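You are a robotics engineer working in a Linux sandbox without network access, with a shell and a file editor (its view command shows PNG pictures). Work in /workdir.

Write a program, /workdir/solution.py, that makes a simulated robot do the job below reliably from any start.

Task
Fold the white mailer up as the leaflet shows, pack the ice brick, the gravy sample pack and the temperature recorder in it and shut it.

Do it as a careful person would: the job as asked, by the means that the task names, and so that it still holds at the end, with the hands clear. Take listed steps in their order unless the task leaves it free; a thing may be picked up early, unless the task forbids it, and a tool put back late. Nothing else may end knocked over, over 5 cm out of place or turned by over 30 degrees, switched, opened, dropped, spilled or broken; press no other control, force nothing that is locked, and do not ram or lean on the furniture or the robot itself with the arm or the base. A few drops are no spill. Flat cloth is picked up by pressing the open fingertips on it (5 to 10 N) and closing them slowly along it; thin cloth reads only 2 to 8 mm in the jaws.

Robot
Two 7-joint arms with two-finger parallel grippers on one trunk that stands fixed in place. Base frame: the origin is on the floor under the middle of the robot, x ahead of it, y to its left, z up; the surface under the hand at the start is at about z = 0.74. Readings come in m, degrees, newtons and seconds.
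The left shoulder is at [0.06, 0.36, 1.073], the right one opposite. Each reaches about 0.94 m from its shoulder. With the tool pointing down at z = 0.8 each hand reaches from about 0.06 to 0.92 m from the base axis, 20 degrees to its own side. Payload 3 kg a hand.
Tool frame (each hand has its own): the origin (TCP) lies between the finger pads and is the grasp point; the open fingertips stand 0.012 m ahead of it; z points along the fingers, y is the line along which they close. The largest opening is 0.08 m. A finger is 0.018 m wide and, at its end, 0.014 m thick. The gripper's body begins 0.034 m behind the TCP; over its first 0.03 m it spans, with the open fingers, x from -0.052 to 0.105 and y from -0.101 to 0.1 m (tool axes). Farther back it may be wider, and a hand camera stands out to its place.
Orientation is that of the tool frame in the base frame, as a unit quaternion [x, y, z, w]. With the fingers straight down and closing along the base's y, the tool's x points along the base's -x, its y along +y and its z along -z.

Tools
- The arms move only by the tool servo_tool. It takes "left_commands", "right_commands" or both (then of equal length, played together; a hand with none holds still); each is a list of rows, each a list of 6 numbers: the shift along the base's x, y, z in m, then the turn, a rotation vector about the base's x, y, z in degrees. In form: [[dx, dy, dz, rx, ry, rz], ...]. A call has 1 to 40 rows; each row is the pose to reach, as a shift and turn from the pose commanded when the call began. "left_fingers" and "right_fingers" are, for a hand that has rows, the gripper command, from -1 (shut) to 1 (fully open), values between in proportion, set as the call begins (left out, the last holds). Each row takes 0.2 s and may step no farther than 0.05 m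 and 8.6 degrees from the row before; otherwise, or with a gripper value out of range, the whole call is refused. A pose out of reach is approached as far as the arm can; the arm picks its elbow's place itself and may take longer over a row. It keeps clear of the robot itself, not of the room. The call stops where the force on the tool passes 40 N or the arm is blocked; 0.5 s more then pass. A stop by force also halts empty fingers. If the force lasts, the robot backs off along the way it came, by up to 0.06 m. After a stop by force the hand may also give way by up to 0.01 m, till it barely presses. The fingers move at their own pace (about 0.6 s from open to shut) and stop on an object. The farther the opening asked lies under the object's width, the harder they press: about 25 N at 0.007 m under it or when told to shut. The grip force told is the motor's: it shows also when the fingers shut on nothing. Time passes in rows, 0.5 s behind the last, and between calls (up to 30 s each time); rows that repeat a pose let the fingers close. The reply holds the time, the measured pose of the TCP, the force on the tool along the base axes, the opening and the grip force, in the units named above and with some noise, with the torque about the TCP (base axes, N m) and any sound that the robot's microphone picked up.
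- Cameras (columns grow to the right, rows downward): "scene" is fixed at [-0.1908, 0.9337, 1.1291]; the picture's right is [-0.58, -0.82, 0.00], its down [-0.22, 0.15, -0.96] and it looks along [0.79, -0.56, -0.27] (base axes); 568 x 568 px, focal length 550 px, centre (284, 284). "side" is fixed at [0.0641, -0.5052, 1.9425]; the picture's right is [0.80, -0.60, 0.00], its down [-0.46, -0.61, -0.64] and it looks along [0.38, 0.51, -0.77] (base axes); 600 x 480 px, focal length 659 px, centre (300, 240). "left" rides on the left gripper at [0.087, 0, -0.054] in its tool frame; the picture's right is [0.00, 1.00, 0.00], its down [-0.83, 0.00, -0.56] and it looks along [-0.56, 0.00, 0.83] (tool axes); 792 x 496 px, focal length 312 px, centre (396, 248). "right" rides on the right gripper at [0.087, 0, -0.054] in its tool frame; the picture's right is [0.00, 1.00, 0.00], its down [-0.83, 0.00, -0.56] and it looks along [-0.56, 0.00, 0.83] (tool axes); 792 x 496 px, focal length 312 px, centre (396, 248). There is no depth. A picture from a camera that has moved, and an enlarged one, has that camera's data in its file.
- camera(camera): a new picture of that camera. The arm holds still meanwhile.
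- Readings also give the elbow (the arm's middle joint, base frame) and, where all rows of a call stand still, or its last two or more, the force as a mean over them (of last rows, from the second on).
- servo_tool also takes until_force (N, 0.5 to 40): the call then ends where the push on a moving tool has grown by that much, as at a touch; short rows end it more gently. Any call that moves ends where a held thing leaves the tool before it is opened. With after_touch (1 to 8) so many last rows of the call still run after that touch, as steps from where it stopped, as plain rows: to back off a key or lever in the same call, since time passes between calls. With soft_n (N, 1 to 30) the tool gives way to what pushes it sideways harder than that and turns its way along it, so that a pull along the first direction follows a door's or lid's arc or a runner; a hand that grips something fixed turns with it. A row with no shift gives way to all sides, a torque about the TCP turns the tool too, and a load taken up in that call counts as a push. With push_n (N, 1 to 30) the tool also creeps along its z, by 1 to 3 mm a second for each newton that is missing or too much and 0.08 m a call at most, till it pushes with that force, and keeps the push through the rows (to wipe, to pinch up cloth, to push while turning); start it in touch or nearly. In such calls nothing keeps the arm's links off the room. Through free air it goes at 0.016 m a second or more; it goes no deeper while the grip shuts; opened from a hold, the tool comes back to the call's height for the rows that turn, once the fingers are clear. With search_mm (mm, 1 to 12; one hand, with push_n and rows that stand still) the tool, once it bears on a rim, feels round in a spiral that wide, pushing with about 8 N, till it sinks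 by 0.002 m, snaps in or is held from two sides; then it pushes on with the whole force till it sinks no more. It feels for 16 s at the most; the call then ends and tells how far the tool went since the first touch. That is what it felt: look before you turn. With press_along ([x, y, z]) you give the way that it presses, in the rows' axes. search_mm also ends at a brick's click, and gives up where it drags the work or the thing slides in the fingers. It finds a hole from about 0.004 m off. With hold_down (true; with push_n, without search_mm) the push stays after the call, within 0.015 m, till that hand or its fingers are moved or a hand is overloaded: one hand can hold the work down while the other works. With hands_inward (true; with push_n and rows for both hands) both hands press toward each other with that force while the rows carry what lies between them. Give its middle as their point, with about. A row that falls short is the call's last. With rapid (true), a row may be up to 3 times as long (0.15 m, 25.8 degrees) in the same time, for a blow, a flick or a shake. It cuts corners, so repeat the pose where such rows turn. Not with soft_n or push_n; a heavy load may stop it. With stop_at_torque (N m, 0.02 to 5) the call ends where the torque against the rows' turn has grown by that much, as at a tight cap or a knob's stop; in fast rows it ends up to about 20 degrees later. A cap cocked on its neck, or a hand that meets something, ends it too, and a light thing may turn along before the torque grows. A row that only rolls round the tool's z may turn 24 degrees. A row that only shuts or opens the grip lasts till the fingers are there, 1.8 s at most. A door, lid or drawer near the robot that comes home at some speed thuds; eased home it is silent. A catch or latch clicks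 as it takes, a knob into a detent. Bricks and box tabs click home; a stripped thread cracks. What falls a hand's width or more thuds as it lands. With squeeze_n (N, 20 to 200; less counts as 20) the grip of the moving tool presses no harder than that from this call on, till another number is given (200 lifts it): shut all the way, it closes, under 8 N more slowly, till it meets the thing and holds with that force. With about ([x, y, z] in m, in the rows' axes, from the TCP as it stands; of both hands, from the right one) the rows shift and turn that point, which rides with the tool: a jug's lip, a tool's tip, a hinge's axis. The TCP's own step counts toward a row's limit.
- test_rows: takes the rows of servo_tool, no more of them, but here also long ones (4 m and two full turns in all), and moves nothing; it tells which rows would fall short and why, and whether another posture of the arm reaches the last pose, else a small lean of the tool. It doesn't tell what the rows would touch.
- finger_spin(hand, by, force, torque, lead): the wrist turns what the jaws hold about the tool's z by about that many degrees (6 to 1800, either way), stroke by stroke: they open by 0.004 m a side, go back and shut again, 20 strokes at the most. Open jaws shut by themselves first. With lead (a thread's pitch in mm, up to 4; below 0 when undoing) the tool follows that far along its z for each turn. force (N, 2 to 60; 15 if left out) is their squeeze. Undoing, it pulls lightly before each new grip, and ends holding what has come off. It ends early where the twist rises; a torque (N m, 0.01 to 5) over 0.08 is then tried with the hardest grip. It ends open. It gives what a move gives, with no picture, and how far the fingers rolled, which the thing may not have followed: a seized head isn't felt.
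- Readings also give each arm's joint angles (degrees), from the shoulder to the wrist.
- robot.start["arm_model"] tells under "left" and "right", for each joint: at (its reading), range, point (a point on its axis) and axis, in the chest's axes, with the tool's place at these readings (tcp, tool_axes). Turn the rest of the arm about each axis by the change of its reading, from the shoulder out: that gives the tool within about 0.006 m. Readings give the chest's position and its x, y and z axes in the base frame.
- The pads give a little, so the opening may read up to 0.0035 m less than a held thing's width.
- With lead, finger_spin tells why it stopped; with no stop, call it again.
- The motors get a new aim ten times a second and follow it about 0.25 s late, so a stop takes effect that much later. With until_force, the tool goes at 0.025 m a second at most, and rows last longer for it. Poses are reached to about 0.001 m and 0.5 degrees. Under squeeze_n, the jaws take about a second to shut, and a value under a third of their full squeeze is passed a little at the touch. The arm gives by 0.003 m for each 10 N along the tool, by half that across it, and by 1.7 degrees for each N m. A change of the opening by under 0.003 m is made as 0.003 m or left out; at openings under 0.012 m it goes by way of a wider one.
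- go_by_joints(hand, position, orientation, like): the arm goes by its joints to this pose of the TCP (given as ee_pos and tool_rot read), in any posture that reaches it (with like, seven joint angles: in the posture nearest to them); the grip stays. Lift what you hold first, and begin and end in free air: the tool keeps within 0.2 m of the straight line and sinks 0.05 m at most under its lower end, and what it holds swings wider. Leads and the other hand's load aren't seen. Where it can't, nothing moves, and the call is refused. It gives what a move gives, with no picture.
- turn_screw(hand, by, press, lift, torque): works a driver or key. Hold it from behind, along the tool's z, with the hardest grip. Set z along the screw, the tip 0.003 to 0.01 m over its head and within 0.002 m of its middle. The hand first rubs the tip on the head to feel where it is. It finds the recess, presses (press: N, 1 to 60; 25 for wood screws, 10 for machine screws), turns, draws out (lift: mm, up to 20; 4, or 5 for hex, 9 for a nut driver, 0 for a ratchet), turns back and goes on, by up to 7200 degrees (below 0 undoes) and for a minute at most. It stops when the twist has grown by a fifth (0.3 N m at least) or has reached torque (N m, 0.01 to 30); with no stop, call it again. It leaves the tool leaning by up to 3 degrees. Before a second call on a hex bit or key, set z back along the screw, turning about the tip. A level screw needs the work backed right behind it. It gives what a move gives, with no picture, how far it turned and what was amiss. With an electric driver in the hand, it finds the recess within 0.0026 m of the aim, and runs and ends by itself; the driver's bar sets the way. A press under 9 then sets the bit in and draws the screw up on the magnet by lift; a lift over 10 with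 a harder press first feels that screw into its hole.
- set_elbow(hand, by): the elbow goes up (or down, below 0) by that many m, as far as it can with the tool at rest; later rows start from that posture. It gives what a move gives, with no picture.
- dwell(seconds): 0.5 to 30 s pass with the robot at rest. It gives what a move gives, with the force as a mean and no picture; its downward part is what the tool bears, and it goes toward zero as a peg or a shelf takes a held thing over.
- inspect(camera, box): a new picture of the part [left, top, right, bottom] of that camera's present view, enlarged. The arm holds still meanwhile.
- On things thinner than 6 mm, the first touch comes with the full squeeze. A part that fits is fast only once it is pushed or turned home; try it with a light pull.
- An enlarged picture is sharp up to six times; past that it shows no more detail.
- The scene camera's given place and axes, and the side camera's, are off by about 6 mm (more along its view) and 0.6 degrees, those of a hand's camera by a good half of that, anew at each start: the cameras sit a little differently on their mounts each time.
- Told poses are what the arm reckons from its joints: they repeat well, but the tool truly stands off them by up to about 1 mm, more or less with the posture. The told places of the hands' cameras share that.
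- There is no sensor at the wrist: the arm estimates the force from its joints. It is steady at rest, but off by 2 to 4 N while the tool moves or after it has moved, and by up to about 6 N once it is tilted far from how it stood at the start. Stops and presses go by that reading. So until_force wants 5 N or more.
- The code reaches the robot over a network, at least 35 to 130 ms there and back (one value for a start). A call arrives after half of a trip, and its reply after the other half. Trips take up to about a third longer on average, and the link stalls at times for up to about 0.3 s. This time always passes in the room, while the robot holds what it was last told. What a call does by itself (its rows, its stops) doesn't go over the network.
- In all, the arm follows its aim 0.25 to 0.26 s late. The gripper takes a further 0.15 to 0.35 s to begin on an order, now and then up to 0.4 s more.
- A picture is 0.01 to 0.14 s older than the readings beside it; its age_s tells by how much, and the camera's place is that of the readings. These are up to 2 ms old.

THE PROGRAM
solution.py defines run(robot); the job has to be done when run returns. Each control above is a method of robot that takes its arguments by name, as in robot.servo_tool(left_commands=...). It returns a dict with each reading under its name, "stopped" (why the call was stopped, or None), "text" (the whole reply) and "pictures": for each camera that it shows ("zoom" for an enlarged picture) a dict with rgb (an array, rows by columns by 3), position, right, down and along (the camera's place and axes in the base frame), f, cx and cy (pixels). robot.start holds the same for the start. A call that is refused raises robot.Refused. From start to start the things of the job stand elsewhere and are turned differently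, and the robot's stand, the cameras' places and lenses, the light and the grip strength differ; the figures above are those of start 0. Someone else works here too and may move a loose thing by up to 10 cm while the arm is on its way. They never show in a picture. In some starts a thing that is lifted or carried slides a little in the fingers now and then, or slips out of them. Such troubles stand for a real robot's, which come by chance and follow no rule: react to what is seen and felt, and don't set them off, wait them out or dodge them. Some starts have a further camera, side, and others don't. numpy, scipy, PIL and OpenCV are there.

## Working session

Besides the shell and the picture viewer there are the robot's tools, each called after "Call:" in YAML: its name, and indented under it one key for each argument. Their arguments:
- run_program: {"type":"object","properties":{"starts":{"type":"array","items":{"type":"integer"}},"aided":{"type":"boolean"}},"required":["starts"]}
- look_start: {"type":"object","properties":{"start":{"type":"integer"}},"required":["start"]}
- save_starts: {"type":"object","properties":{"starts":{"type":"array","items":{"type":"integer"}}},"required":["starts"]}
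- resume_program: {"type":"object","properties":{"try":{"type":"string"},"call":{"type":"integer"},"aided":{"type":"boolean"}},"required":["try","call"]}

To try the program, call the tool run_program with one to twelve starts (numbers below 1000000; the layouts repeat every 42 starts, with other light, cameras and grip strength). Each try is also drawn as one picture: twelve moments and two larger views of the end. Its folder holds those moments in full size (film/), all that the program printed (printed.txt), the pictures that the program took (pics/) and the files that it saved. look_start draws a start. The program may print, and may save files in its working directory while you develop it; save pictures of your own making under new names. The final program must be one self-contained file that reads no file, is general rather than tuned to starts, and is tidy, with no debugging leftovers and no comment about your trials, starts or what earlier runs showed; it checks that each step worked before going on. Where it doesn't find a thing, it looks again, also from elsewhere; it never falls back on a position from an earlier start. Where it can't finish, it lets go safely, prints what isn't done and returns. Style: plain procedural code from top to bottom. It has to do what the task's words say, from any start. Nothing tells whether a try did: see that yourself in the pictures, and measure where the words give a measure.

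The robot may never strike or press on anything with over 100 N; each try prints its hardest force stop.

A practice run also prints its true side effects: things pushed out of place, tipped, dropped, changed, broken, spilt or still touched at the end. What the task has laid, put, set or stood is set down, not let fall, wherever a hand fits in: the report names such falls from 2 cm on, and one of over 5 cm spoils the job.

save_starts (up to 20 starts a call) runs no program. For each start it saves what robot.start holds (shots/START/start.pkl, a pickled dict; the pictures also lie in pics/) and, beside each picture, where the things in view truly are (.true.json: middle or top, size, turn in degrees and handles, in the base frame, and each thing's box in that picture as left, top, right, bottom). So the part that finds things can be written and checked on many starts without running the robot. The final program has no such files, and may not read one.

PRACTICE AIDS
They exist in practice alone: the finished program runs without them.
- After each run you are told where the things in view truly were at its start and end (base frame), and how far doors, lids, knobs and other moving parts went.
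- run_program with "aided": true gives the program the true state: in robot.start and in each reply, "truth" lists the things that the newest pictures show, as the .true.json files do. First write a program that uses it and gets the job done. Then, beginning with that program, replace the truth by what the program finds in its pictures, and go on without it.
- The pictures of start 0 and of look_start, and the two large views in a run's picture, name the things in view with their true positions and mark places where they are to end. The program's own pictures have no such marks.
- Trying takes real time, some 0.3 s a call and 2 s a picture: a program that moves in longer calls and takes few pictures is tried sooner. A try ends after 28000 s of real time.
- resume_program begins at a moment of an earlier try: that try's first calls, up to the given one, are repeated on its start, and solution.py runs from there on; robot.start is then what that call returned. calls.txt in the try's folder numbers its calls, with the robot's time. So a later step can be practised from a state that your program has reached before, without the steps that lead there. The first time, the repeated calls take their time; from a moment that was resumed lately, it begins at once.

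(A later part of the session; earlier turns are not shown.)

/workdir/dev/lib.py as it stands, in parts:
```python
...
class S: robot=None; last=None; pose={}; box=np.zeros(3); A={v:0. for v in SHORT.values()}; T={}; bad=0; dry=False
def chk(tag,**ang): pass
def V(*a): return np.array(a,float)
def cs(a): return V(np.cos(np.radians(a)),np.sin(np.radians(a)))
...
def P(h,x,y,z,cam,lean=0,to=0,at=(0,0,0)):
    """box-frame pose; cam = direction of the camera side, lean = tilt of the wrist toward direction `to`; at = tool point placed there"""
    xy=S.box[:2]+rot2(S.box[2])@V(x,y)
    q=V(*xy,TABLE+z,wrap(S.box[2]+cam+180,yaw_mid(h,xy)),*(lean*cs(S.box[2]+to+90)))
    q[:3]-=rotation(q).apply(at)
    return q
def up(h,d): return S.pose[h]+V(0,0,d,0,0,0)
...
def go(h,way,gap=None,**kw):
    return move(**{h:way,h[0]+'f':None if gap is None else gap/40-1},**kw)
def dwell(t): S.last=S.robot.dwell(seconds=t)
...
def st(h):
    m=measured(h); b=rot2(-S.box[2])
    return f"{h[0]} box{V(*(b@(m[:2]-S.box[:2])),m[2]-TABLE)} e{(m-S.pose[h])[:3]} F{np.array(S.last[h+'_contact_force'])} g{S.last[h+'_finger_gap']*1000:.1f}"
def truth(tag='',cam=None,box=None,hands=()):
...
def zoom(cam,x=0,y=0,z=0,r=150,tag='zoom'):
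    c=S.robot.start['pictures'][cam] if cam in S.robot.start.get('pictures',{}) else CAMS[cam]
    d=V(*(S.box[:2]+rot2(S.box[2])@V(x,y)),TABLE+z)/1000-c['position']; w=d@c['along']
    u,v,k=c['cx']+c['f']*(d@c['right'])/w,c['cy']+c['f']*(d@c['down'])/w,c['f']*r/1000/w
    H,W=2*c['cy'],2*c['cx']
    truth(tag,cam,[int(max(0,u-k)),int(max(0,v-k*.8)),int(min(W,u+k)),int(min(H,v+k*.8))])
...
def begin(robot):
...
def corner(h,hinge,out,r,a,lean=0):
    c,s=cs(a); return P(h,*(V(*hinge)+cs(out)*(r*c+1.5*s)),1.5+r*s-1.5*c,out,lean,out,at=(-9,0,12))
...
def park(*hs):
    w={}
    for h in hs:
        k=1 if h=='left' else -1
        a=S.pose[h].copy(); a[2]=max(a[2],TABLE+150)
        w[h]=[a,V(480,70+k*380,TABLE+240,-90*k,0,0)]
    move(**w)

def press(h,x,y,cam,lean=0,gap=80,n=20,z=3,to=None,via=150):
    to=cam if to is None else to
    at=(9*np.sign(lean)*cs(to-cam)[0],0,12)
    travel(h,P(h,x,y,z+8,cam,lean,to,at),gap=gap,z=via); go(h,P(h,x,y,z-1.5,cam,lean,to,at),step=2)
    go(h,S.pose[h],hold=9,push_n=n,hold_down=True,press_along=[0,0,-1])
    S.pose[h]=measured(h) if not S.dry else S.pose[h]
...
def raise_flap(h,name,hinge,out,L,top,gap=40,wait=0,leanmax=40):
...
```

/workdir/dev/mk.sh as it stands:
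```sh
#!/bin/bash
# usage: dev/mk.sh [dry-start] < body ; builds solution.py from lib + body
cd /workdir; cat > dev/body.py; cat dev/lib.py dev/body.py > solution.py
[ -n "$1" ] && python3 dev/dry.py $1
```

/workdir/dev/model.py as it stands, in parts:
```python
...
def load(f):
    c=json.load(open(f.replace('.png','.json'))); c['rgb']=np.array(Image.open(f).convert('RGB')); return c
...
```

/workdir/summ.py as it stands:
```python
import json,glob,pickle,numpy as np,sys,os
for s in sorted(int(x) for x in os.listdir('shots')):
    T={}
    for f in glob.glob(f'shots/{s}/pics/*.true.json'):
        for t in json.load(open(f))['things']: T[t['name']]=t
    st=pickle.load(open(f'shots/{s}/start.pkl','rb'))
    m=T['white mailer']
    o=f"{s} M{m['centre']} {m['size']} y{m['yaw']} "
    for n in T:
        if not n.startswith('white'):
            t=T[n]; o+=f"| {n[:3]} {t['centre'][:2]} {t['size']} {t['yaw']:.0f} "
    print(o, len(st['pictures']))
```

```bash
cd /workdir && cat dev/dry.py && cat dev/model.py && cat dev/arm.py && cat dev/kin.py && python3 summ.py
```

```text
import numpy as np,sys,pickle,json,importlib.util
sys.path.insert(0,'/workdir/dev')
from kin import fk,ik
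from arm import caps,segd,NAMES,frame
import model
from scipy.spatial.transform import Rotation as Rot
G=np.array([60,30,50,25,44,6,19,17,80,-83,80,-44,104,85,83,-76,-52,53,56.]); CFG={'left':(-1,-3),'right':(1,-3)}
def parts(gap):
    g=gap/2; I=np.eye(3); ry=lambda a:Rot.from_euler('y',a,degrees=True).as_matrix(); rx=lambda a:Rot.from_euler('x',a,degrees=True).as_matrix()
    P={'body':((0,0,-47),(21,101,13),I),'body2':((0,0,-83),(31,101,23),I),'aux':((-42,0,-62),(10,13,18),I),'cam':((87,0,-54),(13,13,15),ry(-34)),
       'strut':((60,0,-83),(34,5,5),ry(-35)),'wrist':((0,0,-180),(42,42,75),I)}
    for s in(1,-1):
        P[f'tip{s}']=((0,s*(g+7),3),(9,7,9),I); P[f'fin{s}']=((0,s*(g+15),-20),(10,6,16),rx(22*s))
    return {k:(np.array(c,float),np.array(h,float),R) for k,(c,h,R) in P.items()}
def samples(P):
    o={}
    for k,(c,h,R) in P.items():
        ax=[np.linspace(-x,x,max(2,int(2*x/14)+1)) for x in h]
        o[k]=np.stack(np.meshgrid(*ax),-1).reshape(-1,3)@R.T+c
    return o
def sdf(P,pts):
    o={}
    for k,(c,h,R) in P.items():
        d=np.abs((pts-c)@R)-h; o[k]=(np.linalg.norm(np.maximum(d,0),axis=1)+np.minimum(d.max(1),0)).min()
    return o
def handhand(a,b):
    best=(1e9,'')
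    for (p1,R1,g1),(p2,R2,g2) in((a,b),(b,a)):
        for k,s in samples(parts(g1)).items():
            for k2,d in sdf(parts(g2),(s@R1.T+p1-p2)@R2).items():
                if d<best[0]: best=(d,k+'/'+k2)
    return best
def cardpts(ang,box):
    R0=Rot.from_euler('z',box[2],degrees=True); T=model.frames(ang,(box[0]/1000,box[1]/1000,.74),R0); o={}
    import cv2
    for n,(_,_,_,poly) in model.PAN.items():
        if n not in CP:
            poly=np.array(poly,float); e=[a+(b-a)*t for a,b in zip(poly,np.roll(poly,1,0)) for t in np.linspace(0,1,int(np.linalg.norm(a-b)/5)+2)]
            g=[(x,y) for x in np.arange(poly[:,0].min(),poly[:,0].max(),7) for y in np.arange(poly[:,1].min(),poly[:,1].max(),7) if cv2.pointPolygonTest(poly.astype(np.float32),(x,y),False)>0]
            CP[n]=np.c_[np.array(e+g),np.zeros(len(e)+len(g))]
        o[n]=CP[n]@T[n][0].T+T[n][1]*1000
    return o
CP={}
def handcard(hand,ang,box,lim=4):
    p,R,g=hand; P=parts(g); out=[]
    for n,pts in cardpts(ang,box).items():
        for k,d in sdf(P,(pts-p)@R).items():
            if d-1.5<lim: out.append(f'{k}/{n}:{d-1.5:.0f}')
    return out
def armarm(ql,qr):
    m=segd(caps('left',ql,G,*CFG['left']),caps('right',qr,G,*CFG['right']))-G[:8,None]-G[None,:8]
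    return m.min()-5,NAMES[m.argmin()//8]+'/'+NAMES[m.argmin()%8]
REP={}
class Refused(Exception): pass
class Dry:
    Refused=Refused
    def __init__(s,n):
        s.start=pickle.load(open(f'/workdir/shots/{n}/start.pkl','rb')); st=s.start
        s.q={h:np.array(st[h+'_joint angles']) for h in CFG}; s.p={h:np.array(st[h+'_ee_pos']) for h in CFG}; s.R={h:Rot.from_quat(st[h+'_tool_rot']) for h in CFG}; s.g={h:80 for h in CFG}
        T={}
        for c in('scene','side','left','right'):
            for t in json.load(open(f'/workdir/shots/{n}/pics/000_{c}.true.json'))['things']: T[t['name']]=t
        st['truth']=[t for t in T.values() if 'now' not in t]; s.n=0
    def rep(s):
        r={'text':'time_s','stopped':None,'pictures':s.start['pictures']}
        for h in CFG: r.update({h+'_ee_pos':s.p[h],h+'_tool_rot':s.R[h].as_quat(),h+'_contact_force':[0,0,0],h+'_finger_gap':s.g[h]/1000,h+'_joint angles':list(s.q[h]),h+'_wrist_torque':[0,0,0]})
        return r
    def camera(s,**k): return s.rep()
    inspect=dwell=camera
    def hand(s,h): return (s.p[h]*1000,s.R[h].as_matrix(),s.g[h])
    def servo_tool(s,**k):
        s.n+=1; hs=[h for h in CFG if h+'_commands' in k]; p0=dict(s.p); R0=dict(s.R); W={}
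        def note(key,v,t):
            if key not in W or v<W[key][0]: W[key]=(v,t)
        for h in CFG:
            if h+'_fingers' in k: s.g[h]=(k[h+'_fingers']+1)*40
        N=len(k[hs[0]+'_commands'])
        for i in range(N):
            for h in hs:
                r=k[h+'_commands'][i]; s.p[h]=p0[h]+r[:3]; s.R[h]=Rot.from_rotvec(r[3:],degrees=True)*R0[h]
            if i%3 and i<N-1: continue
            for h in hs:
                s.q[h],e=ik(h,s.p[h],s.R[h],s.q[h],iters=30)
                if e>1e-3: note(h+' reach',-e*1000,f'row {i} {s.q[h].round()}')
                p,R,g=s.hand(h)
                for n,pts in samples(parts(g)).items():
                    z=(pts@R.T+p)[:,2].min()-740
                    if z<8 and not n.startswith('tip'): note(h+' table',z,n)
            d,t=armarm(s.q['left'],s.q['right'])
            if d<12: note('arm',d,t+f' row {i}/{N}')
            if np.linalg.norm(s.p['left']-s.p['right'])<.27:
                d,t=handhand(s.hand('left'),s.hand('right'))
                if d<12: note('hand',d,t+f' row {i}/{N}')
        if W:
            f=sys._getframe()
            while f.f_code.co_name!='run' and not f.f_code.co_name.startswith(('step','fold_','do_')): f=f.f_back
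            D=REP.setdefault(f.f_lineno,{})
            for a,b in W.items():
                if a not in D or b[0]<D[a][0]: D[a]=b
        return s.rep()
if __name__=='__main__':
    import os
    sp=importlib.util.spec_from_file_location('sol','/workdir/solution.py'); m=importlib.util.module_from_spec(sp); sp.loader.exec_module(m)
    os.chdir('/tmp'); r=Dry(int(sys.argv[1])); m.S.dry=True
    def chk(tag,**ang):
        m.S.A.update(ang)
        if tag=='q': print(armarm(r.q['left'],r.q['right']),r.q['left'].round(),r.q['right'].round(),frame('left',r.q['left'])[2].round(),frame('right',r.q['right'])[2].round(),file=sys.__stdout__); return
        for h in CFG:
            o=handcard(r.hand(h),{k:v for k,v in m.S.A.items()},m.S.box)
            if o: print('  chk',tag,h,' '.join(o),file=sys.__stdout__)
    m.chk=chk
    m.run(r)
    src=open('/workdir/solution.py').read().split('\n')
    for l,W in REP.items(): print('!!',src[l-1].strip()[:50],{a:(round(b[0]),b[1]) for a,b in W.items()},file=sys.__stdout__)
    print('dry done',r.n,'calls',file=sys.__stdout__)
import numpy as np,cv2,json
from scipy.spatial.transform import Rotation as Rot
from PIL import Image
# panels in flat box coordinates (mm): parent, hinge point, hinge axis (positive = fold up/in), outline
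def mir(P): return [(x,-y) for x,y in P][::-1]
def mx(P): return [(-x,y) for x,y in P][::-1]
EAR=[(62,95),(126,95),(124,125),(110,150),(66,150),(62,146)]
WING=[(131,87),(236,87),(216,147),(178,147),(155,129),(141,114),(133,100)]
PAN={'base':(None,None,None,[(-58.9,-98.3),(58.9,-98.3),(58.9,98.3),(-58.9,98.3)]),
 'F':('base',(-58.9,0),(0,1),[(-127.7,-95),(-58.9,-95),(-58.9,95),(-127.7,95)]),
 'B':('base',(58.9,0),(0,-1),[(58.9,-95),(127.9,-95),(127.9,95),(58.9,95)]),
 'lid':('B',(127.9,0),(0,-1),[(127.9,-87),(242.7,-87),(242.7,87),(127.9,87)]),
 'tuck':('lid',(242.7,0),(0,-1),[(242.7,-83.5),(288,-83.5),(300,-78),(305,-66),(305,66),(300,78),(288,83.5),(242.7,83.5)])}
for s,k,m in (('L',1,lambda P:P),('R',-1,mir)):
    PAN[s+'o']=('base',(0,98.3*k),(k,0),m([(-60.5,98.3),(60.5,98.3),(60.5,167.3),(-60.5,167.3)]))
    PAN[s+'t']=(s+'o',(0,167.3*k),(k,0),m([(-56.5,167.3),(56.5,167.3),(56.5,173.8),(-56.5,173.8)]))
    PAN[s+'i']=(s+'t',(0,173.8*k),(k,0),m([(-56.5,173.8),(56.5,173.8),(54,242),(-54,242)]))
    PAN[s+'Be']=('B',(0,95*k),(k,0),m(EAR))
    PAN[s+'Fe']=('F',(0,95*k),(k,0),m(mx(EAR)))
    PAN[s+'w']=('lid',(0,87*k),(k,0),m(WING))
def frames(ang,C=(0,0,0),R0=None):
    T={'base':(np.eye(3) if R0 is None else R0.as_matrix(),np.array(C,float)+[0,0,0.0015])}
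    for n,(par,p,a,_) in PAN.items():
        if par is None: continue
        Q=Rot.from_rotvec(np.array([*a,0.])*np.radians(ang.get(n,0))).as_matrix(); p=np.array([*p,0])/1000
        R,t=T[par]; T[n]=(R@Q,t+R@(p-Q@p))
    return T
def card(ang,C=(0,0,0),R0=None):
    T=frames(ang,C,R0)
    return {n:(np.c_[np.array(PAN[n][3])/1000,np.zeros(len(PAN[n][3]))]@T[n][0].T+T[n][1]) for n in PAN}
def boxp(x,y,z): return np.array([(a,b,c) for a in x for b in y for c in z])/1000
def hand(gap=0):
    g=gap*500
    P={'body':np.r_[boxp((-19,19),(-96,96),(-34,)),boxp((-21,21),(-101,101),(-42,)),boxp((-31,31),(-101,101),(-92,-100)),boxp((-25,25),(-90,90),(-112,))],
       'cam':np.array([(87,0,-54)])/1000+boxp((-13,13),(-13,13),(-15,15))@Rot.from_euler('y',-34,degrees=True).as_matrix().T,
       'strut':np.r_[boxp((28,36),(-5,5),(-108,-98)),boxp((84,92),(-5,5),(-68,-58))],
       'aux':boxp((-52,-34),(-13,13),(-92,-55)),
       'wrist':np.array([(45*np.cos(a),45*np.sin(a),z) for a in np.arange(8)*np.pi/4 for z in(-112,-260)])/1000}
    for s in (1,-1):
        P[f'tip{s}']=boxp((-9,9),(s*g,s*(g+14)),(-6,12))
        P[f'fin{s}']=np.r_[boxp((-9,9),(s*(g+7),s*(g+14)),(-6,)),boxp((-10.5,10.5),(s*(g+13),s*(g+26)),(-26,-34))]
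    return P
def load(f):
    c=json.load(open(f.replace('.png','.json'))); c['rgb']=np.array(Image.open(f).convert('RGB')); return c
def proj(c,P):
    d=P-np.array(c['position']); z=d@np.array(c['along'])
    return np.stack([c['cx']+c['f']*(d@np.array(c['right']))/z, c['cy']+c['f']*(d@np.array(c['down']))/z],-1)
def draw_hand(im,c,p,R,gap,col=(0,255,0)):
    for n,P in hand(gap).items():
        uv=proj(c,R.apply(P)+p)-0.5
        cv2.polylines(im,[(cv2.convexHull(uv.astype(np.float32))*16).astype(np.int32)],True,col,1,cv2.LINE_AA,4)
def draw_card(im,c,ang,C,R0,col=(255,0,0)):
    for n,P in card(ang,C,R0).items():
        cv2.polylines(im,[((proj(c,P)-0.5)*16).astype(np.int32)],True,col,1,cv2.LINE_AA,4)
import numpy as np,sys
sys.path.insert(0,'/workdir/dev')
from kin import fk,ik
def segd(A,B):
    # A (n,2,3), B (m,2,3) -> (n,m) distances
    p=A[:,None,0];d1=A[:,None,1]-p;q=B[None,:,0];d2=B[None,:,1]-q;r=p-q
    a=(d1*d1).sum(-1)+1e-9;e=(d2*d2).sum(-1)+1e-9;f=(d2*r).sum(-1);c=(d1*r).sum(-1);b=(d1*d2).sum(-1)
    s=np.clip((b*f-c*e)/(a*e-b*b+1e-9),0,1);t=np.clip((b*s+f)/e,0,1);s=np.clip((b*t-c)/a,0,1);t=np.clip((b*s+f)/e,0,1)
    return np.linalg.norm(r+d1*s[...,None]-d2*t[...,None],axis=-1)
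def frame(h,q):
    x,M,P,A=fk(h,q,True); x=x*1000;P=P*1000
    n=np.cross(A[4],A[5]); t=np.linalg.solve(np.c_[A[4],-A[5],n],P[5]-P[4]); W=P[4]+t[0]*A[4]
    z=M[:,2]; O=x+z*((W-x)@z); z5=A[4]*np.sign(A[4]@(W-P[3]))
    x6=(O-W)/np.linalg.norm(O-W); y=np.cross(z,x6)
    return x,M,W,O,z5,y
NAMES=['fore','bar','j6','l6','l7','pilot','handU','handL']
G0=np.array([60,30,50,45,45,25,35,22, 80,-40,80,-50,70,72,80,-75,-50,70,45.])
def caps(h,q,g=G0,sg=1,ps=1,fr=None):
    x,M,W,O,z5,y=fr or frame(h,q); z=M[:,2]; y=y*sg
    pd=M[:,0]*np.cos(np.radians(g[18]*ps))+M[:,1]*np.sin(np.radians(g[18]*ps))
    return np.array([[W-z5*310,W-z5*210],[W+y*g[8]-z5*40,W+y*g[8]*.8-z5*200],[W+y*g[9],W+y*g[10]],[W,O],[O+z*g[11],O+z*g[12]],
      [O+z*82,O+z*82+pd*g[17]],[x+z*g[15]-M[:,1]*g[13],x+z*g[15]+M[:,1]*g[13]],[x+z*g[16]-M[:,1]*g[14],x+z*g[16]+M[:,1]*g[14]]])
if __name__=='__main__':
    import pickle
    from scipy.optimize import least_squares
    D=pickle.load(open('/workdir/runs/027_start13/meet.pkl','rb'))
    D=[d for d in D if 'passed its limit' not in d['text']]; print(len(D))
    FR=[{h:frame(h,d[h+'_joint angles']) for h in('left','right')} for d in D]
    print(np.linalg.norm(FR[0]['left'][3]-FR[0]['left'][0]),np.linalg.norm(FR[0]['left'][3]-FR[0]['left'][2]))
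    def res(g,cfg,full=False):
        o=[segd(caps('left',0,g,cfg[0],cfg[2],f['left']),caps('right',0,g,cfg[1],cfg[3],f['right']))-g[:8,None]-g[None,:8] for f in FR]
        return o if full else np.r_[[m.min()-5 for m in o],(g-G0)*0.08]
    best=[]
    import itertools
    for cfg in itertools.product((1,-1),(1,-1),(1,-1,3,-3),(1,-1,3,-3)):
        if abs(cfg[2])!=abs(cfg[3]): continue
        r=least_squares(res,G0,args=(cfg,),loss='soft_l1',f_scale=3,max_nfev=12); best.append((r.cost,cfg,r.x))
    best.sort(key=lambda b:b[0])
    for b in best[:4]: print(round(b[0]),b[1],b[2].round())
    c,cfg,g=best[0]
    print([(round(m.min()),NAMES[m.argmin()//8],NAMES[m.argmin()%8]) for m in res(g,cfg,True)])
import numpy as np,pickle
from scipy.spatial.transform import Rotation as Rot
from scipy.optimize import least_squares
st=pickle.load(open('/workdir/shots/0/start.pkl','rb'))
AM=st['arm_model']; CH=np.array([0,0,1.073])
def rod(a,t):
    K=np.array([[0,-a[2],a[1]],[a[2],0,-a[0]],[-a[1],a[0],0]]); return np.eye(3)+np.sin(t)*K+(1-np.cos(t))*K@K
def fk(h,q,full=False):
    m=AM[h]; R=np.eye(3); t=np.zeros(3); P=[];A=[]
    for i in range(7):
        a=np.array(m['axis'][i]); a=a/np.linalg.norm(a); p=np.array(m['point'][i])
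        P.append(R@p+t+CH); A.append(R@a)
        Q=rod(a,np.radians(q[i]-m['at'][i])); t=t+R@(p-Q@p); R=R@Q
    out=(R@np.array(m['tcp'])+t+CH, R@np.array(m['tool_axes']).T)
    return out+(np.array(P),np.array(A)) if full else out
def ik(h,p,R,q0=None,margin=3,iters=150):
    m=AM[h]; rg=np.array(m['range']); q=np.array(m['at'] if q0 is None else q0,float)
    Rm=R.as_matrix()
    for it in range(iters):
        x,M,P,A=fk(h,q,True)
        e=np.r_[p-x,0.3*Rot.from_matrix(Rm@M.T).as_rotvec()]
        if np.linalg.norm(e)<2e-4: break
        J=np.r_[np.cross(A,x-P).T,0.3*A.T]
        free=np.ones(7,bool)
        for _ in range(3):
            Jf=J*free
            dq=np.degrees(Jf.T@np.linalg.solve(Jf@Jf.T+1e-4*np.eye(6),e))
            hit=((q+dq<rg[:,0]+margin)|(q+dq>rg[:,1]-margin))&free&((q<=rg[:,0]+margin+1e-6)|(q>=rg[:,1]-margin-1e-6))
            if not hit.any(): break
            free&=~hit
        dq*=min(1,10/np.abs(dq).max())
        q=np.clip(q+dq,rg[:,0]+margin,rg[:,1]-margin)
    return q,np.linalg.norm(e)
if __name__=='__main__':
    print(fk('left',[-12.9, 24.0, -5.1, 148.0, 13.9, 8.6, -121.5]),fk('right',[37.7, 52.5, 17.4, 90.0, -20.9, 40.8, -25.4]))
    DOWN=Rot.from_quat([0,1,0,0])
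    for h in('left','right'):
      for p in ([0.5,0.1,0.76],[0.5,0.25,0.76],[0.5,-0.05,0.76]):
        q,e=ik(h,np.array(p),DOWN); print(h,p,q.round(),round(e,4))
0 M[0.456, 0.249, 0.741] [0.196, 0.118, 0.003] y-90.0 | ice [0.724, -0.153] [0.109, 0.052, 0.017] 23 | gra [0.674, -0.015] [0.085, 0.052, 0.017] -146 | tem [0.45, -0.114] [0.072, 0.036, 0.016] -122  4
1 M[0.435, 0.2, 0.741] [0.196, 0.118, 0.003] y-102.0 | ice [0.402, -0.209] [0.109, 0.052, 0.017] -109 | gra [0.566, -0.284] [0.085, 0.052, 0.017] 21 | tem [0.577, -0.107] [0.072, 0.036, 0.016] -46  4
2 M[0.548, 0.176, 0.741] [0.196, 0.118, 0.003] y-122.0 | ice [0.575, -0.138] [0.109, 0.052, 0.017] 76 | gra [0.445, -0.204] [0.085, 0.052, 0.017] 70 | tem [0.67, -0.254] [0.072, 0.036, 0.016] -46  4
3 M[0.541, 0.143, 0.741] [0.196, 0.118, 0.003] y-26.0 | ice [0.419, -0.265] [0.109, 0.052, 0.017] 35 | gra [0.68, -0.27] [0.085, 0.052, 0.017] -150 | tem [0.562, -0.197] [0.072, 0.036, 0.016] 64  4
4 M[0.382, 0.284, 0.741] [0.196, 0.118, 0.003] y-72.0 | ice [0.665, -0.132] [0.109, 0.052, 0.017] 112 | gra [0.471, -0.058] [0.085, 0.052, 0.017] 14 | tem [0.328, -0.091] [0.072, 0.036, 0.016] 66  4
5 M[0.47, 0.168, 0.741] [0.196, 0.118, 0.003] y-79.0 | ice [0.391, -0.245] [0.109, 0.052, 0.017] 51 | gra [0.512, -0.143] [0.085, 0.052, 0.017] 165 | tem [0.649, -0.168] [0.072, 0.036, 0.016] 138  4
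6 M[0.548, 0.261, 0.741] [0.196, 0.118, 0.003] y-130.0 | ice [0.489, -0.002] [0.109, 0.052, 0.017] 37 | gra [0.466, -0.153] [0.085, 0.052, 0.017] 33 | tem [0.707, -0.08] [0.072, 0.036, 0.016] 12  4
7 M[0.543, 0.179, 0.741] [0.196, 0.118, 0.003] y172.0 | ice [0.464, -0.238] [0.109, 0.052, 0.017] -20 | gra [0.641, -0.199] [0.085, 0.052, 0.017] 37 | tem [0.754, -0.03] [0.072, 0.036, 0.016] -61  4
8 M[0.508, 0.188, 0.741] [0.196, 0.118, 0.003] y-62.0 | ice [0.442, -0.203] [0.109, 0.052, 0.017] -98 | gra [0.568, -0.113] [0.085, 0.052, 0.017] 99 | tem [0.416, -0.053] [0.072, 0.036, 0.016] 66  4
9 M[0.588, 0.178, 0.741] [0.196, 0.118, 0.003] y-137.0 | ice [0.463, -0.301] [0.109, 0.052, 0.017] -46 | gra [0.546, -0.176] [0.085, 0.052, 0.017] 0 | tem [0.638, -0.132] [0.072, 0.036, 0.016] -98  4
10 M[0.626, 0.175, 0.741] [0.196, 0.118, 0.003] y-52.0 | ice [0.56, -0.026] [0.109, 0.052, 0.017] 167 | gra [0.547, -0.136] [0.085, 0.052, 0.017] 18 | tem [0.837, -0.057] [0.072, 0.036, 0.016] 33  4
11 M[0.537, 0.253, 0.741] [0.196, 0.118, 0.003] y-96.0 | ice [0.465, -0.156] [0.109, 0.052, 0.017] -47 | gra [0.397, 0.034] [0.085, 0.052, 0.017] 104 | tem [0.639, -0.116] [0.072, 0.036, 0.016] -93  4
12 M[0.608, 0.291, 0.741] [0.196, 0.118, 0.003] y-19.0 | ice [0.527, -0.123] [0.109, 0.052, 0.017] 42 | gra [0.632, 0.064] [0.085, 0.052, 0.017] 117 | tem [0.743, 0.052] [0.072, 0.036, 0.016] 27  4
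13 M[0.509, 0.205, 0.741] [0.196, 0.118, 0.003] y-91.0 | ice [0.441, -0.219] [0.109, 0.052, 0.017] 154 | gra [0.604, -0.243] [0.085, 0.052, 0.017] 106 | tem [0.697, -0.028] [0.072, 0.036, 0.016] -155  4
14 M[0.574, 0.244, 0.741] [0.196, 0.118, 0.003] y19.0 | ice [0.367, -0.027] [0.109, 0.052, 0.017] -167 | gra [0.491, 0.004] [0.085, 0.052, 0.017] 164 | tem [0.655, 0.025] [0.072, 0.036, 0.016] 20  4
15 M[0.535, 0.204, 0.741] [0.196, 0.118, 0.003] y-102.0 | ice [0.819, -0.145] [0.109, 0.052, 0.017] -64 | gra [0.634, -0.209] [0.085, 0.052, 0.017] -178 | tem [0.493, -0.128] [0.072, 0.036, 0.016] -150  4
16 M[0.473, 0.165, 0.741] [0.196, 0.118, 0.003] y-113.0 | ice [0.36, -0.176] [0.109, 0.052, 0.017] -118 | gra [0.526, -0.186] [0.085, 0.052, 0.017] 18 | tem [0.501, -0.056] [0.072, 0.036, 0.016] 27  4
17 M[0.561, 0.145, 0.741] [0.196, 0.118, 0.003] y-100.0 | ice [0.391, -0.159] [0.109, 0.052, 0.017] 107 | gra [0.539, -0.188] [0.085, 0.052, 0.017] 69 | tem [0.7, -0.154] [0.072, 0.036, 0.016] -15  4
18 M[0.48, 0.222, 0.741] [0.196, 0.118, 0.003] y-74.0 | ice [0.464, -0.1] [0.109, 0.052, 0.017] -51 | gra [0.716, -0.084] [0.085, 0.052, 0.017] 43 | tem [0.583, -0.294] [0.072, 0.036, 0.016] 127  4
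19 M[0.529, 0.244, 0.741] [0.196, 0.118, 0.003] y-113.0 | ice [0.462, -0.179] [0.109, 0.052, 0.017] -150 | gra [0.595, -0.152] [0.085, 0.052, 0.017] -38 | tem [0.778, -0.071] [0.072, 0.036, 0.016] -161  4
```

View /workdir/start0/pics/000_side.png

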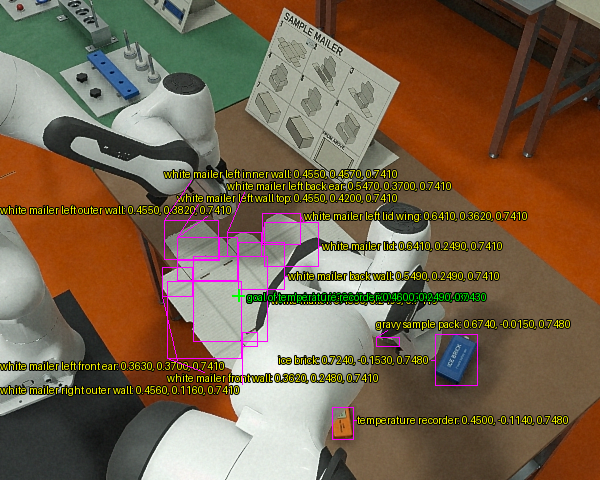

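View /workdir/start0/pics/000_scene.png

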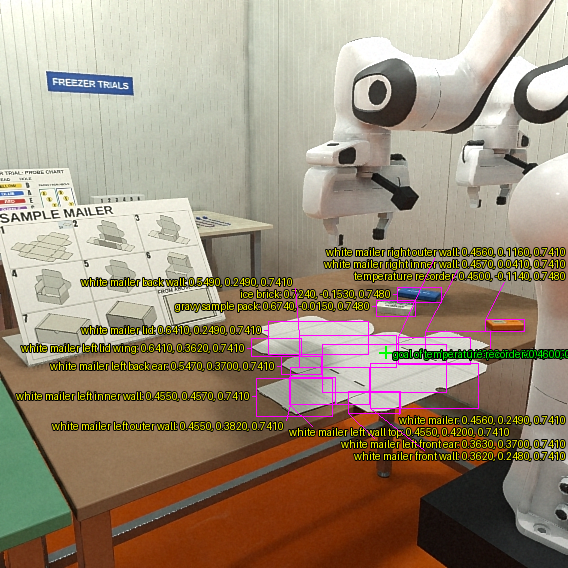

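```bash
cd /workdir && ls runs | tail -40 && ls pics | head -50 && cat runs/029_start7/log.txt && python3 -c "
import json
d=json.load(open('shots/3/pics/000_side.true.json'))
for t in d['things']: print(t)
"
```

```text
002_start0
003_start0
004_start0
005_start0
006_start0
007_start0
008_start13
009_start13
010_start13
011_start13
012_start13
013_start13
014_start13
015_start13
016_start13
017_start13
018_start13
019_start13
020_start13
021_start13
022_start7
023_start7
024_start7
025_start7
026_start13
027_start13
028_start7
029_start7
030_start7
031_start7
032_start13
a.png
all_left.png
b.png
leaf.png
[begin]  M(543,179,1) th-98 tilt0
[zoom]  M(543,179,1) th-98 tilt0
r box[ 9.1 41.5 17. ] e[0. 0. 0.] F[-4.1 -4.1 27.9] g80.0
[push]  M(544,180,1) th-98 tilt0 l box[-136.4  -46.1   12.4] e[0.4 4.8 1.1] F[ 0.3 12.9  1.5] g40.0 r box[10.1 40.7 17. ] e[0.1 0.1 0. ] F[-3.8 -3.8 27.8] g80.0
[24]  M(544,180,1) th-97 tilt0 F=20 l box[-132.3  -44.    37.1] e[-0.7  4.  -0.2] F[ 0.6 12.3  1.6] g40.0
[dw]  M(545,180,1) th-97 tilt0 F=20 l box[-132.   -44.6   37.4] e[-0.4  3.8  0.1] F[ 0.  11.3  1.8] g40.0
[dw]  M(545,180,1) th-97 tilt0 F=20 l box[-132.   -44.6   37.4] e[-0.4  3.8  0.1] F[ 0.1 11.3  1.9] g40.0
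[dw]  M(545,180,1) th-97 tilt0 F=20 l box[-131.9  -44.6   37.4] e[-0.4  3.7  0.1] F[ 0.1 11.2  2. ] g40.0
[rest]  M(545,180,1) th-97 tilt0 F=6 l box[-148.7  -44.1   37.4] e[-0.2  0.4  0.1] F[-1.9 -2.2  0.5] g40.0
[push]  M(545,180,1) th-97 tilt0 F=6 l box[-136.3  -45.1   14.5] e[0.2 2.9 1. ] F[-0.1  4.3  2.7] g40.0
[40]  M(545,180,1) th-97 tilt0 F=40 l box[-122.   -45.3   49.1] e[-0.   2.3  0.8] F[-1.2  6.8  0.3] g40.0
[70]  M(545,180,1) th-97 tilt0 F=70 l box[-92.8 -45.1  61.6] e[0.  1.3 0.7] F[0.8 3.6 0.5] g39.8
[85]  M(545,180,1) th-97 tilt0 F=84 l box[-80.1 -45.2  63.8] e[-0.1  1.1  0.6] F[0.7 4.4 0.1] g40.0 r box[11.1 40.2 17.1] e[ 0.7 -0.1  0.1] F[-2.6 -3.7 27.6] g80.0
[100]  M(545,180,1) th-97 tilt0 F=99 l box[-65.5 -45.1  62.7] e[-0.   0.7  0.9] F[-1.8  5.2  1.3] g40.0 r box[11.1 40.2 17.1] e[ 0.7 -0.1  0.1] F[-2.6 -3.8 27.5] g80.0
[115]  M(545,180,1) th-97 tilt0 F=113 l box[-52.3 -45.2  58.1] e[-0.1  1.2  1.4] F[2.  4.1 2.1] g39.8 r box[11.1 40.3 17.1] e[ 0.8 -0.1  0.1] F[-2.7 -3.6 27.4] g80.0
[dw]  M(545,180,1) th-97 tilt0 F=114 l box[-51.8 -45.   57.8] e[0.  0.7 1.1] F[1.3 3.6 2.4] g40.0
[zoom]  M(545,180,1) th-97 tilt0 F=114
[100]  M(545,180,1) th-97 tilt0 F=99 l box[-65.3 -45.7  62.2] e[-0.6  0.6  0.4] F[0.2 2.6 2.4] g40.0
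[85]  M(545,180,1) th-97 tilt0 F=85 l box[-79.3 -45.5  63.8] e[-0.5  0.4  0.6] F[-0.1  1.4 -0.2] g40.0
[70]  M(545,180,1) th-97 tilt0 F=70 l box[-93.1 -45.6  61.5] e[-0.5  0.5  0.8] F[-0.6  0.9 -0.9] g40.0
[rest]  M(545,180,1) th-97 tilt0 F=67 l box[-133.   -45.7   60.8] e[-0.6  0.4  0.1] F[-0.8  0.7  0.5] g40.0 r box[10.9 40.4 17.1] e[1.  0.1 0.1] F[-1.9 -3.  27.3] g80.0
{'name': 'white mailer', 'centre': [0.541, 0.143, 0.741], 'size': [0.196, 0.118, 0.003], 'yaw': -26.0, 'tilt': 0, 'foot_top_z': [0.74, 0.743], 'box': [314, 231, 404, 299]}
{'name': 'ice brick', 'centre': [0.419, -0.265, 0.748], 'size': [0.109, 0.052, 0.017], 'yaw': 35.0, 'tilt': 0, 'foot_top_z': [0.74, 0.757], 'box': [464, 187, 509, 203]}
{'name': 'white mailer inside', 'top': [0.543, 0.146, 0.743], 'size': [0.152, 0.091], 'yaw': -26.0}
{'name': 'gravy sample pack', 'centre': [0.68, -0.27, 0.748], 'size': [0.085, 0.052, 0.017], 'yaw': -150.0, 'tilt': 0, 'foot_top_z': [0.74, 0.757], 'box': [382, 151, 414, 169]}
{'name': 'temperature recorder', 'centre': [0.562, -0.197, 0.748], 'size': [0.072, 0.036, 0.016], 'yaw': 64.0, 'tilt': 0, 'foot_top_z': [0.74, 0.756], 'box': [408, 179, 438, 197]}
{'name': 'white mailer right back ear', 'centre': [0.691, 0.173, 0.741], 'handles': [[0.707, 0.161, 0.741]], 'moves': 'turns', 'axis': [-0.43, -0.9, 0.0], 'pivot': [0.668, 0.186, 0.741], 'now': 0.0, 'shut_open': [90.0, 0.0], 'box': [285, 233, 314, 254]}
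{'name': 'white mailer back wall', 'centre': [0.582, 0.227, 0.741], 'moves': 'turns', 'axis': [0.9, -0.43, 0.0], 'pivot': [0.567, 0.196, 0.741], 'now': -0.0, 'shut_open': [90.0, 0.0], 'box': [289, 246, 357, 309]}
{'name': 'white mailer right lid wing', 'centre': [0.723, 0.261, 0.741], 'handles': [[0.752, 0.26, 0.741]], 'moves': 'turns', 'axis': [-0.43, -0.9, 0.0], 'pivot': [0.699, 0.27, 0.741], 'now': 0.0, 'shut_open': [90.0, 0.0], 'box': [245, 248, 289, 271]}
{'name': 'white mailer right outer wall', 'centre': [0.661, 0.085, 0.741], 'moves': 'turns', 'axis': [-0.43, -0.9, 0.0], 'pivot': [0.63, 0.1, 0.741], 'now': -0.0, 'shut_open': [90.0, 0.0], 'box': [300, 215, 358, 245]}
{'name': 'white mailer lid', 'centre': [0.622, 0.31, 0.741], 'moves': 'turns', 'axis': [0.9, -0.43, 0.0], 'pivot': [0.597, 0.258, 0.741], 'now': -0.0, 'shut_open': [90.0, 0.0], 'box': [244, 257, 327, 325]}
{'name': 'white mailer right wall top', 'centre': [0.695, 0.069, 0.741], 'moves': 'turns', 'axis': [-0.43, -0.9, 0.0], 'pivot': [0.692, 0.07, 0.741], 'now': 0.0, 'shut_open': [90.0, 0.0], 'box': [301, 214, 342, 228]}
{'name': 'white mailer right inner wall', 'centre': [0.729, 0.052, 0.741], 'handles': [[0.752, 0.041, 0.741]], 'moves': 'turns', 'axis': [-0.43, -0.9, 0.0], 'pivot': [0.698, 0.067, 0.741], 'now': 0.0, 'shut_open': [90.0, 0.0], 'box': [290, 200, 341, 227]}
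{'name': 'white mailer right front ear', 'centre': [0.61, 0.007, 0.741], 'handles': [[0.631, 0.002, 0.741]], 'moves': 'turns', 'axis': [-0.43, -0.9, 0.0], 'pivot': [0.586, 0.017, 0.741], 'now': -0.0, 'shut_open': [90.0, 0.0], 'box': [349, 213, 382, 231]}
{'name': 'white mailer left back ear', 'centre': [0.472, 0.279, 0.741], 'handles': [[0.452, 0.284, 0.741]], 'moves': 'turns', 'axis': [0.43, 0.9, 0.0], 'pivot': [0.497, 0.269, 0.741], 'now': 0.0, 'shut_open': [90.0, 0.0], 'box': [330, 298, 368, 323]}
{'name': 'white mailer front wall', 'centre': [0.501, 0.059, 0.741], 'moves': 'turns', 'axis': [-0.9, 0.43, 0.0], 'pivot': [0.516, 0.09, 0.741], 'now': 0.0, 'shut_open': [90.0, 0.0], 'box': [359, 223, 429, 280]}
{'name': 'white mailer tuck flap', 'centre': [0.66, 0.389, 0.741], 'handles': [[0.67, 0.41, 0.741]], 'moves': 'turns', 'axis': [0.9, -0.43, 0.0], 'pivot': [0.647, 0.361, 0.741], 'now': -0.0, 'shut_open': [90.0, 0.0], 'box': [222, 274, 277, 331]}
```

View /workdir/pics/leaf.png

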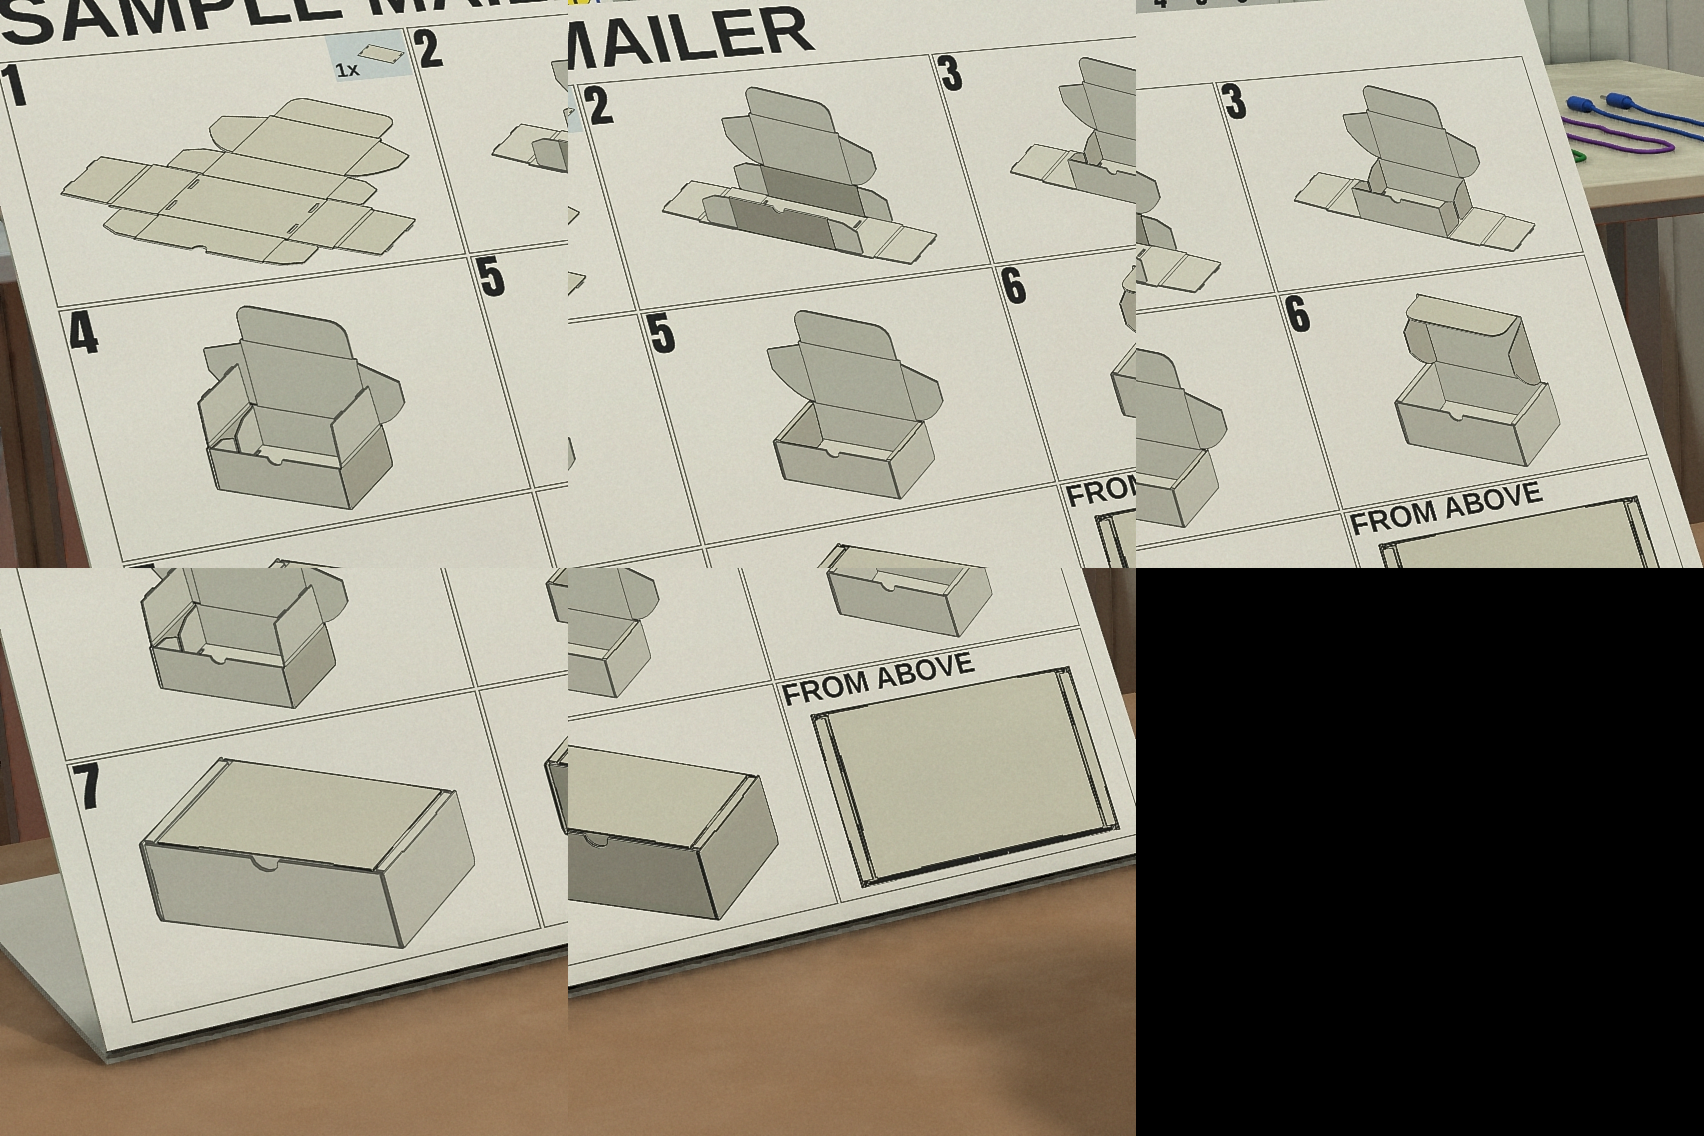

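```bash
cd /workdir
cat >> dev/lib.py <<'EOF'
def grip_pose(h,phi,f,y,r=52,dz=0,cam=-90,push=0):
    e=V(58.9,1.5)+(117.8-push)*cs(180-phi); d=180-phi-f; e=e+r*cs(d)
    return P(h,e[0],y,e[1]+dz,cam,90-d,0)
def carry(h,pose,goal,via=(),step=25):
    way=[pose(0),pose(12)]; a=S.box.copy()
    for b in (*via,goal):
        b=V(*b)
        for t in np.linspace(0,1,int(abs(b[2]-a[2])/10)+2)[1:]: S.box=a+(b-a)*t; way.append(pose(12))
        a=b
    go(h,way,step=step,turn=6); go(h,pose(0),step=4)
EOF
dev/mk.sh 3 <<'EOF'
def run(robot):
    begin(robot); L,R=HANDS; park(L,R)
    zoom('side',0,0,0,220)
    press(L,15,40,0,lean=17,n=28)
    raise_flap(R,'F',(-58.9,-55),180,68.8,110,gap=30,wait=6)
    go(L,up(L,20),step=5); park(L)
    a=65; Y=-60
    G=lambda p,f,r=52,**k: grip_pose(R,p,f,Y,r,**k)
    go(R,up(R,40),gap=50); go(R,G(0,a,100),step=25); go(R,G(0,a),step=8); chk('pre',F=a); go(R,S.pose[R],gap=0,hold=5); truth('pinch',hands=[R])
    go(R,[G(0,x) for x in np.linspace(a,85,5)])
    carry(R,lambda z:G(0,85,dz=z),(530,50,55)); zoom('side',0,0,0,220); print(st(R))
    press(L,222,35,0,lean=15,n=25,gap=60)
    f=lambda p: np.interp(p,[0,30,60,90,110],[85,75,45,12,3])
    H=lambda p: G(p,f(p),push=min(1.5,p/10))
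    for p in (30,60,85,110):
        go(R,[H(x) for x in np.linspace(p-25,p,6)],step=12,hold=2); truth(p,hands=[L,R])
    dwell(8); zoom('scene',60,0,60,250); zoom('side',0,0,0,220)
    go(R,[H(x) for x in np.linspace(105,65,9)],step=15); truth('back',hands=[L,R])
    go(L,up(L,15),step=5); park(L)
    go(R,[G(x,f(x)) for x in np.linspace(60,0,13)],step=15); truth('down',hands=[R])
    go(R,[G(0,x) for x in np.linspace(85,55,5)]); go(R,S.pose[R],gap=50,hold=3); go(R,G(0,55,100),step=15); zoom('side',0,0,0,220)
    press(R,0,-205,-90,lean=10,n=30)
    C=lambda a: corner(L,(58.9,-30),0,55,a,lean=max(10,min(47,138-a)))
    q=C(62); go(L,[q+V(*(120*cs(S.box[2])),200,0,0,0),q+V(*(120*cs(S.box[2])),10,0,0,0),q],gap=0); chk('pre',B=62,F=50)
    for a in (80,100,120,140,160):
        go(L,[C(x) for x in np.linspace(a-16,a,5)],step=8,hold=2); truth(a,hands=[R,L]); chk(a,B=a)
    dwell(15); zoom('scene',0,0,60,250); zoom('side',0,0,0,220)
    go(L,[C(x) for x in np.linspace(155,80,16)],step=15,hold=2); truth('rest',hands=[R])
EOF
```

```text
  chk top left tip1/base:-0 tip-1/base:-0 tip-1/Lo:3
  chk top right tip1/F:0 tip-1/F:0
  chk pre left tip1/B:0 tip-1/B:0 body/lid:4 body2/lid:3 aux/lid:-8 body/Rw:4 body2/Rw:3
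  chk pre right tip1/Ri:-1 tip-1/Ri:-1
  chk 80 left tip1/B:0 tip-1/B:0 aux/lid:-0
  chk 80 right tip1/Ri:-1 tip-1/Ri:-1
  chk 100 left tip1/B:0 tip-1/B:0
  chk 100 right tip1/Ri:-1 tip-1/Ri:-1
  chk 120 left tip1/B:0 tip-1/B:0
  chk 120 right tip1/Ri:-1 tip-1/Ri:-1
  chk 140 left tip1/B:0 tip-1/B:0
  chk 140 right tip1/Ri:-1 tip-1/Ri:-1
  chk 160 left tip1/B:0 tip-1/B:0
  chk 160 right tip1/Ri:-1 tip-1/Ri:-1
!! go(R,[H(x) for x in np.linspace(p-25,p,6)],step=12 {'arm': (-22, 'j6/pilot row 9/12'), 'right reach': (-28, 'row 9 [  41.   76.   -3.   19.   -3.  106. -106.]')}
!! go(R,[H(x) for x in np.linspace(105,65,9)],step=15 {'right reach': (-66, 'row 8 [  43.   86.  -96.    9.   90.  116. -112.]'), 'arm': (-13, 'j6/pilot row 0/9')}
!! go(L,up(L,15),step=5); park(L) {'arm': (-30, 'j6/j6 row 3/10')}
!! go(R,[G(x,f(x)) for x in np.linspace(60,0,13)],ste {'right reach': (-188, 'row 12 [  39.   96.  -89.    9.   91.  101. -116.]')}
!! go(R,[G(0,x) for x in np.linspace(85,55,5)]); go(R {'right reach': (-308, 'row 3 [  29.   96.  -86.    9.  108.   89. -133.]')}
!! press(R,0,-205,-90,lean=10,n=30) {'right reach': (-310, 'row 0 [  29.   90.  -70.    9.   91.   93. -131.]')}
dry done 47 calls
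```

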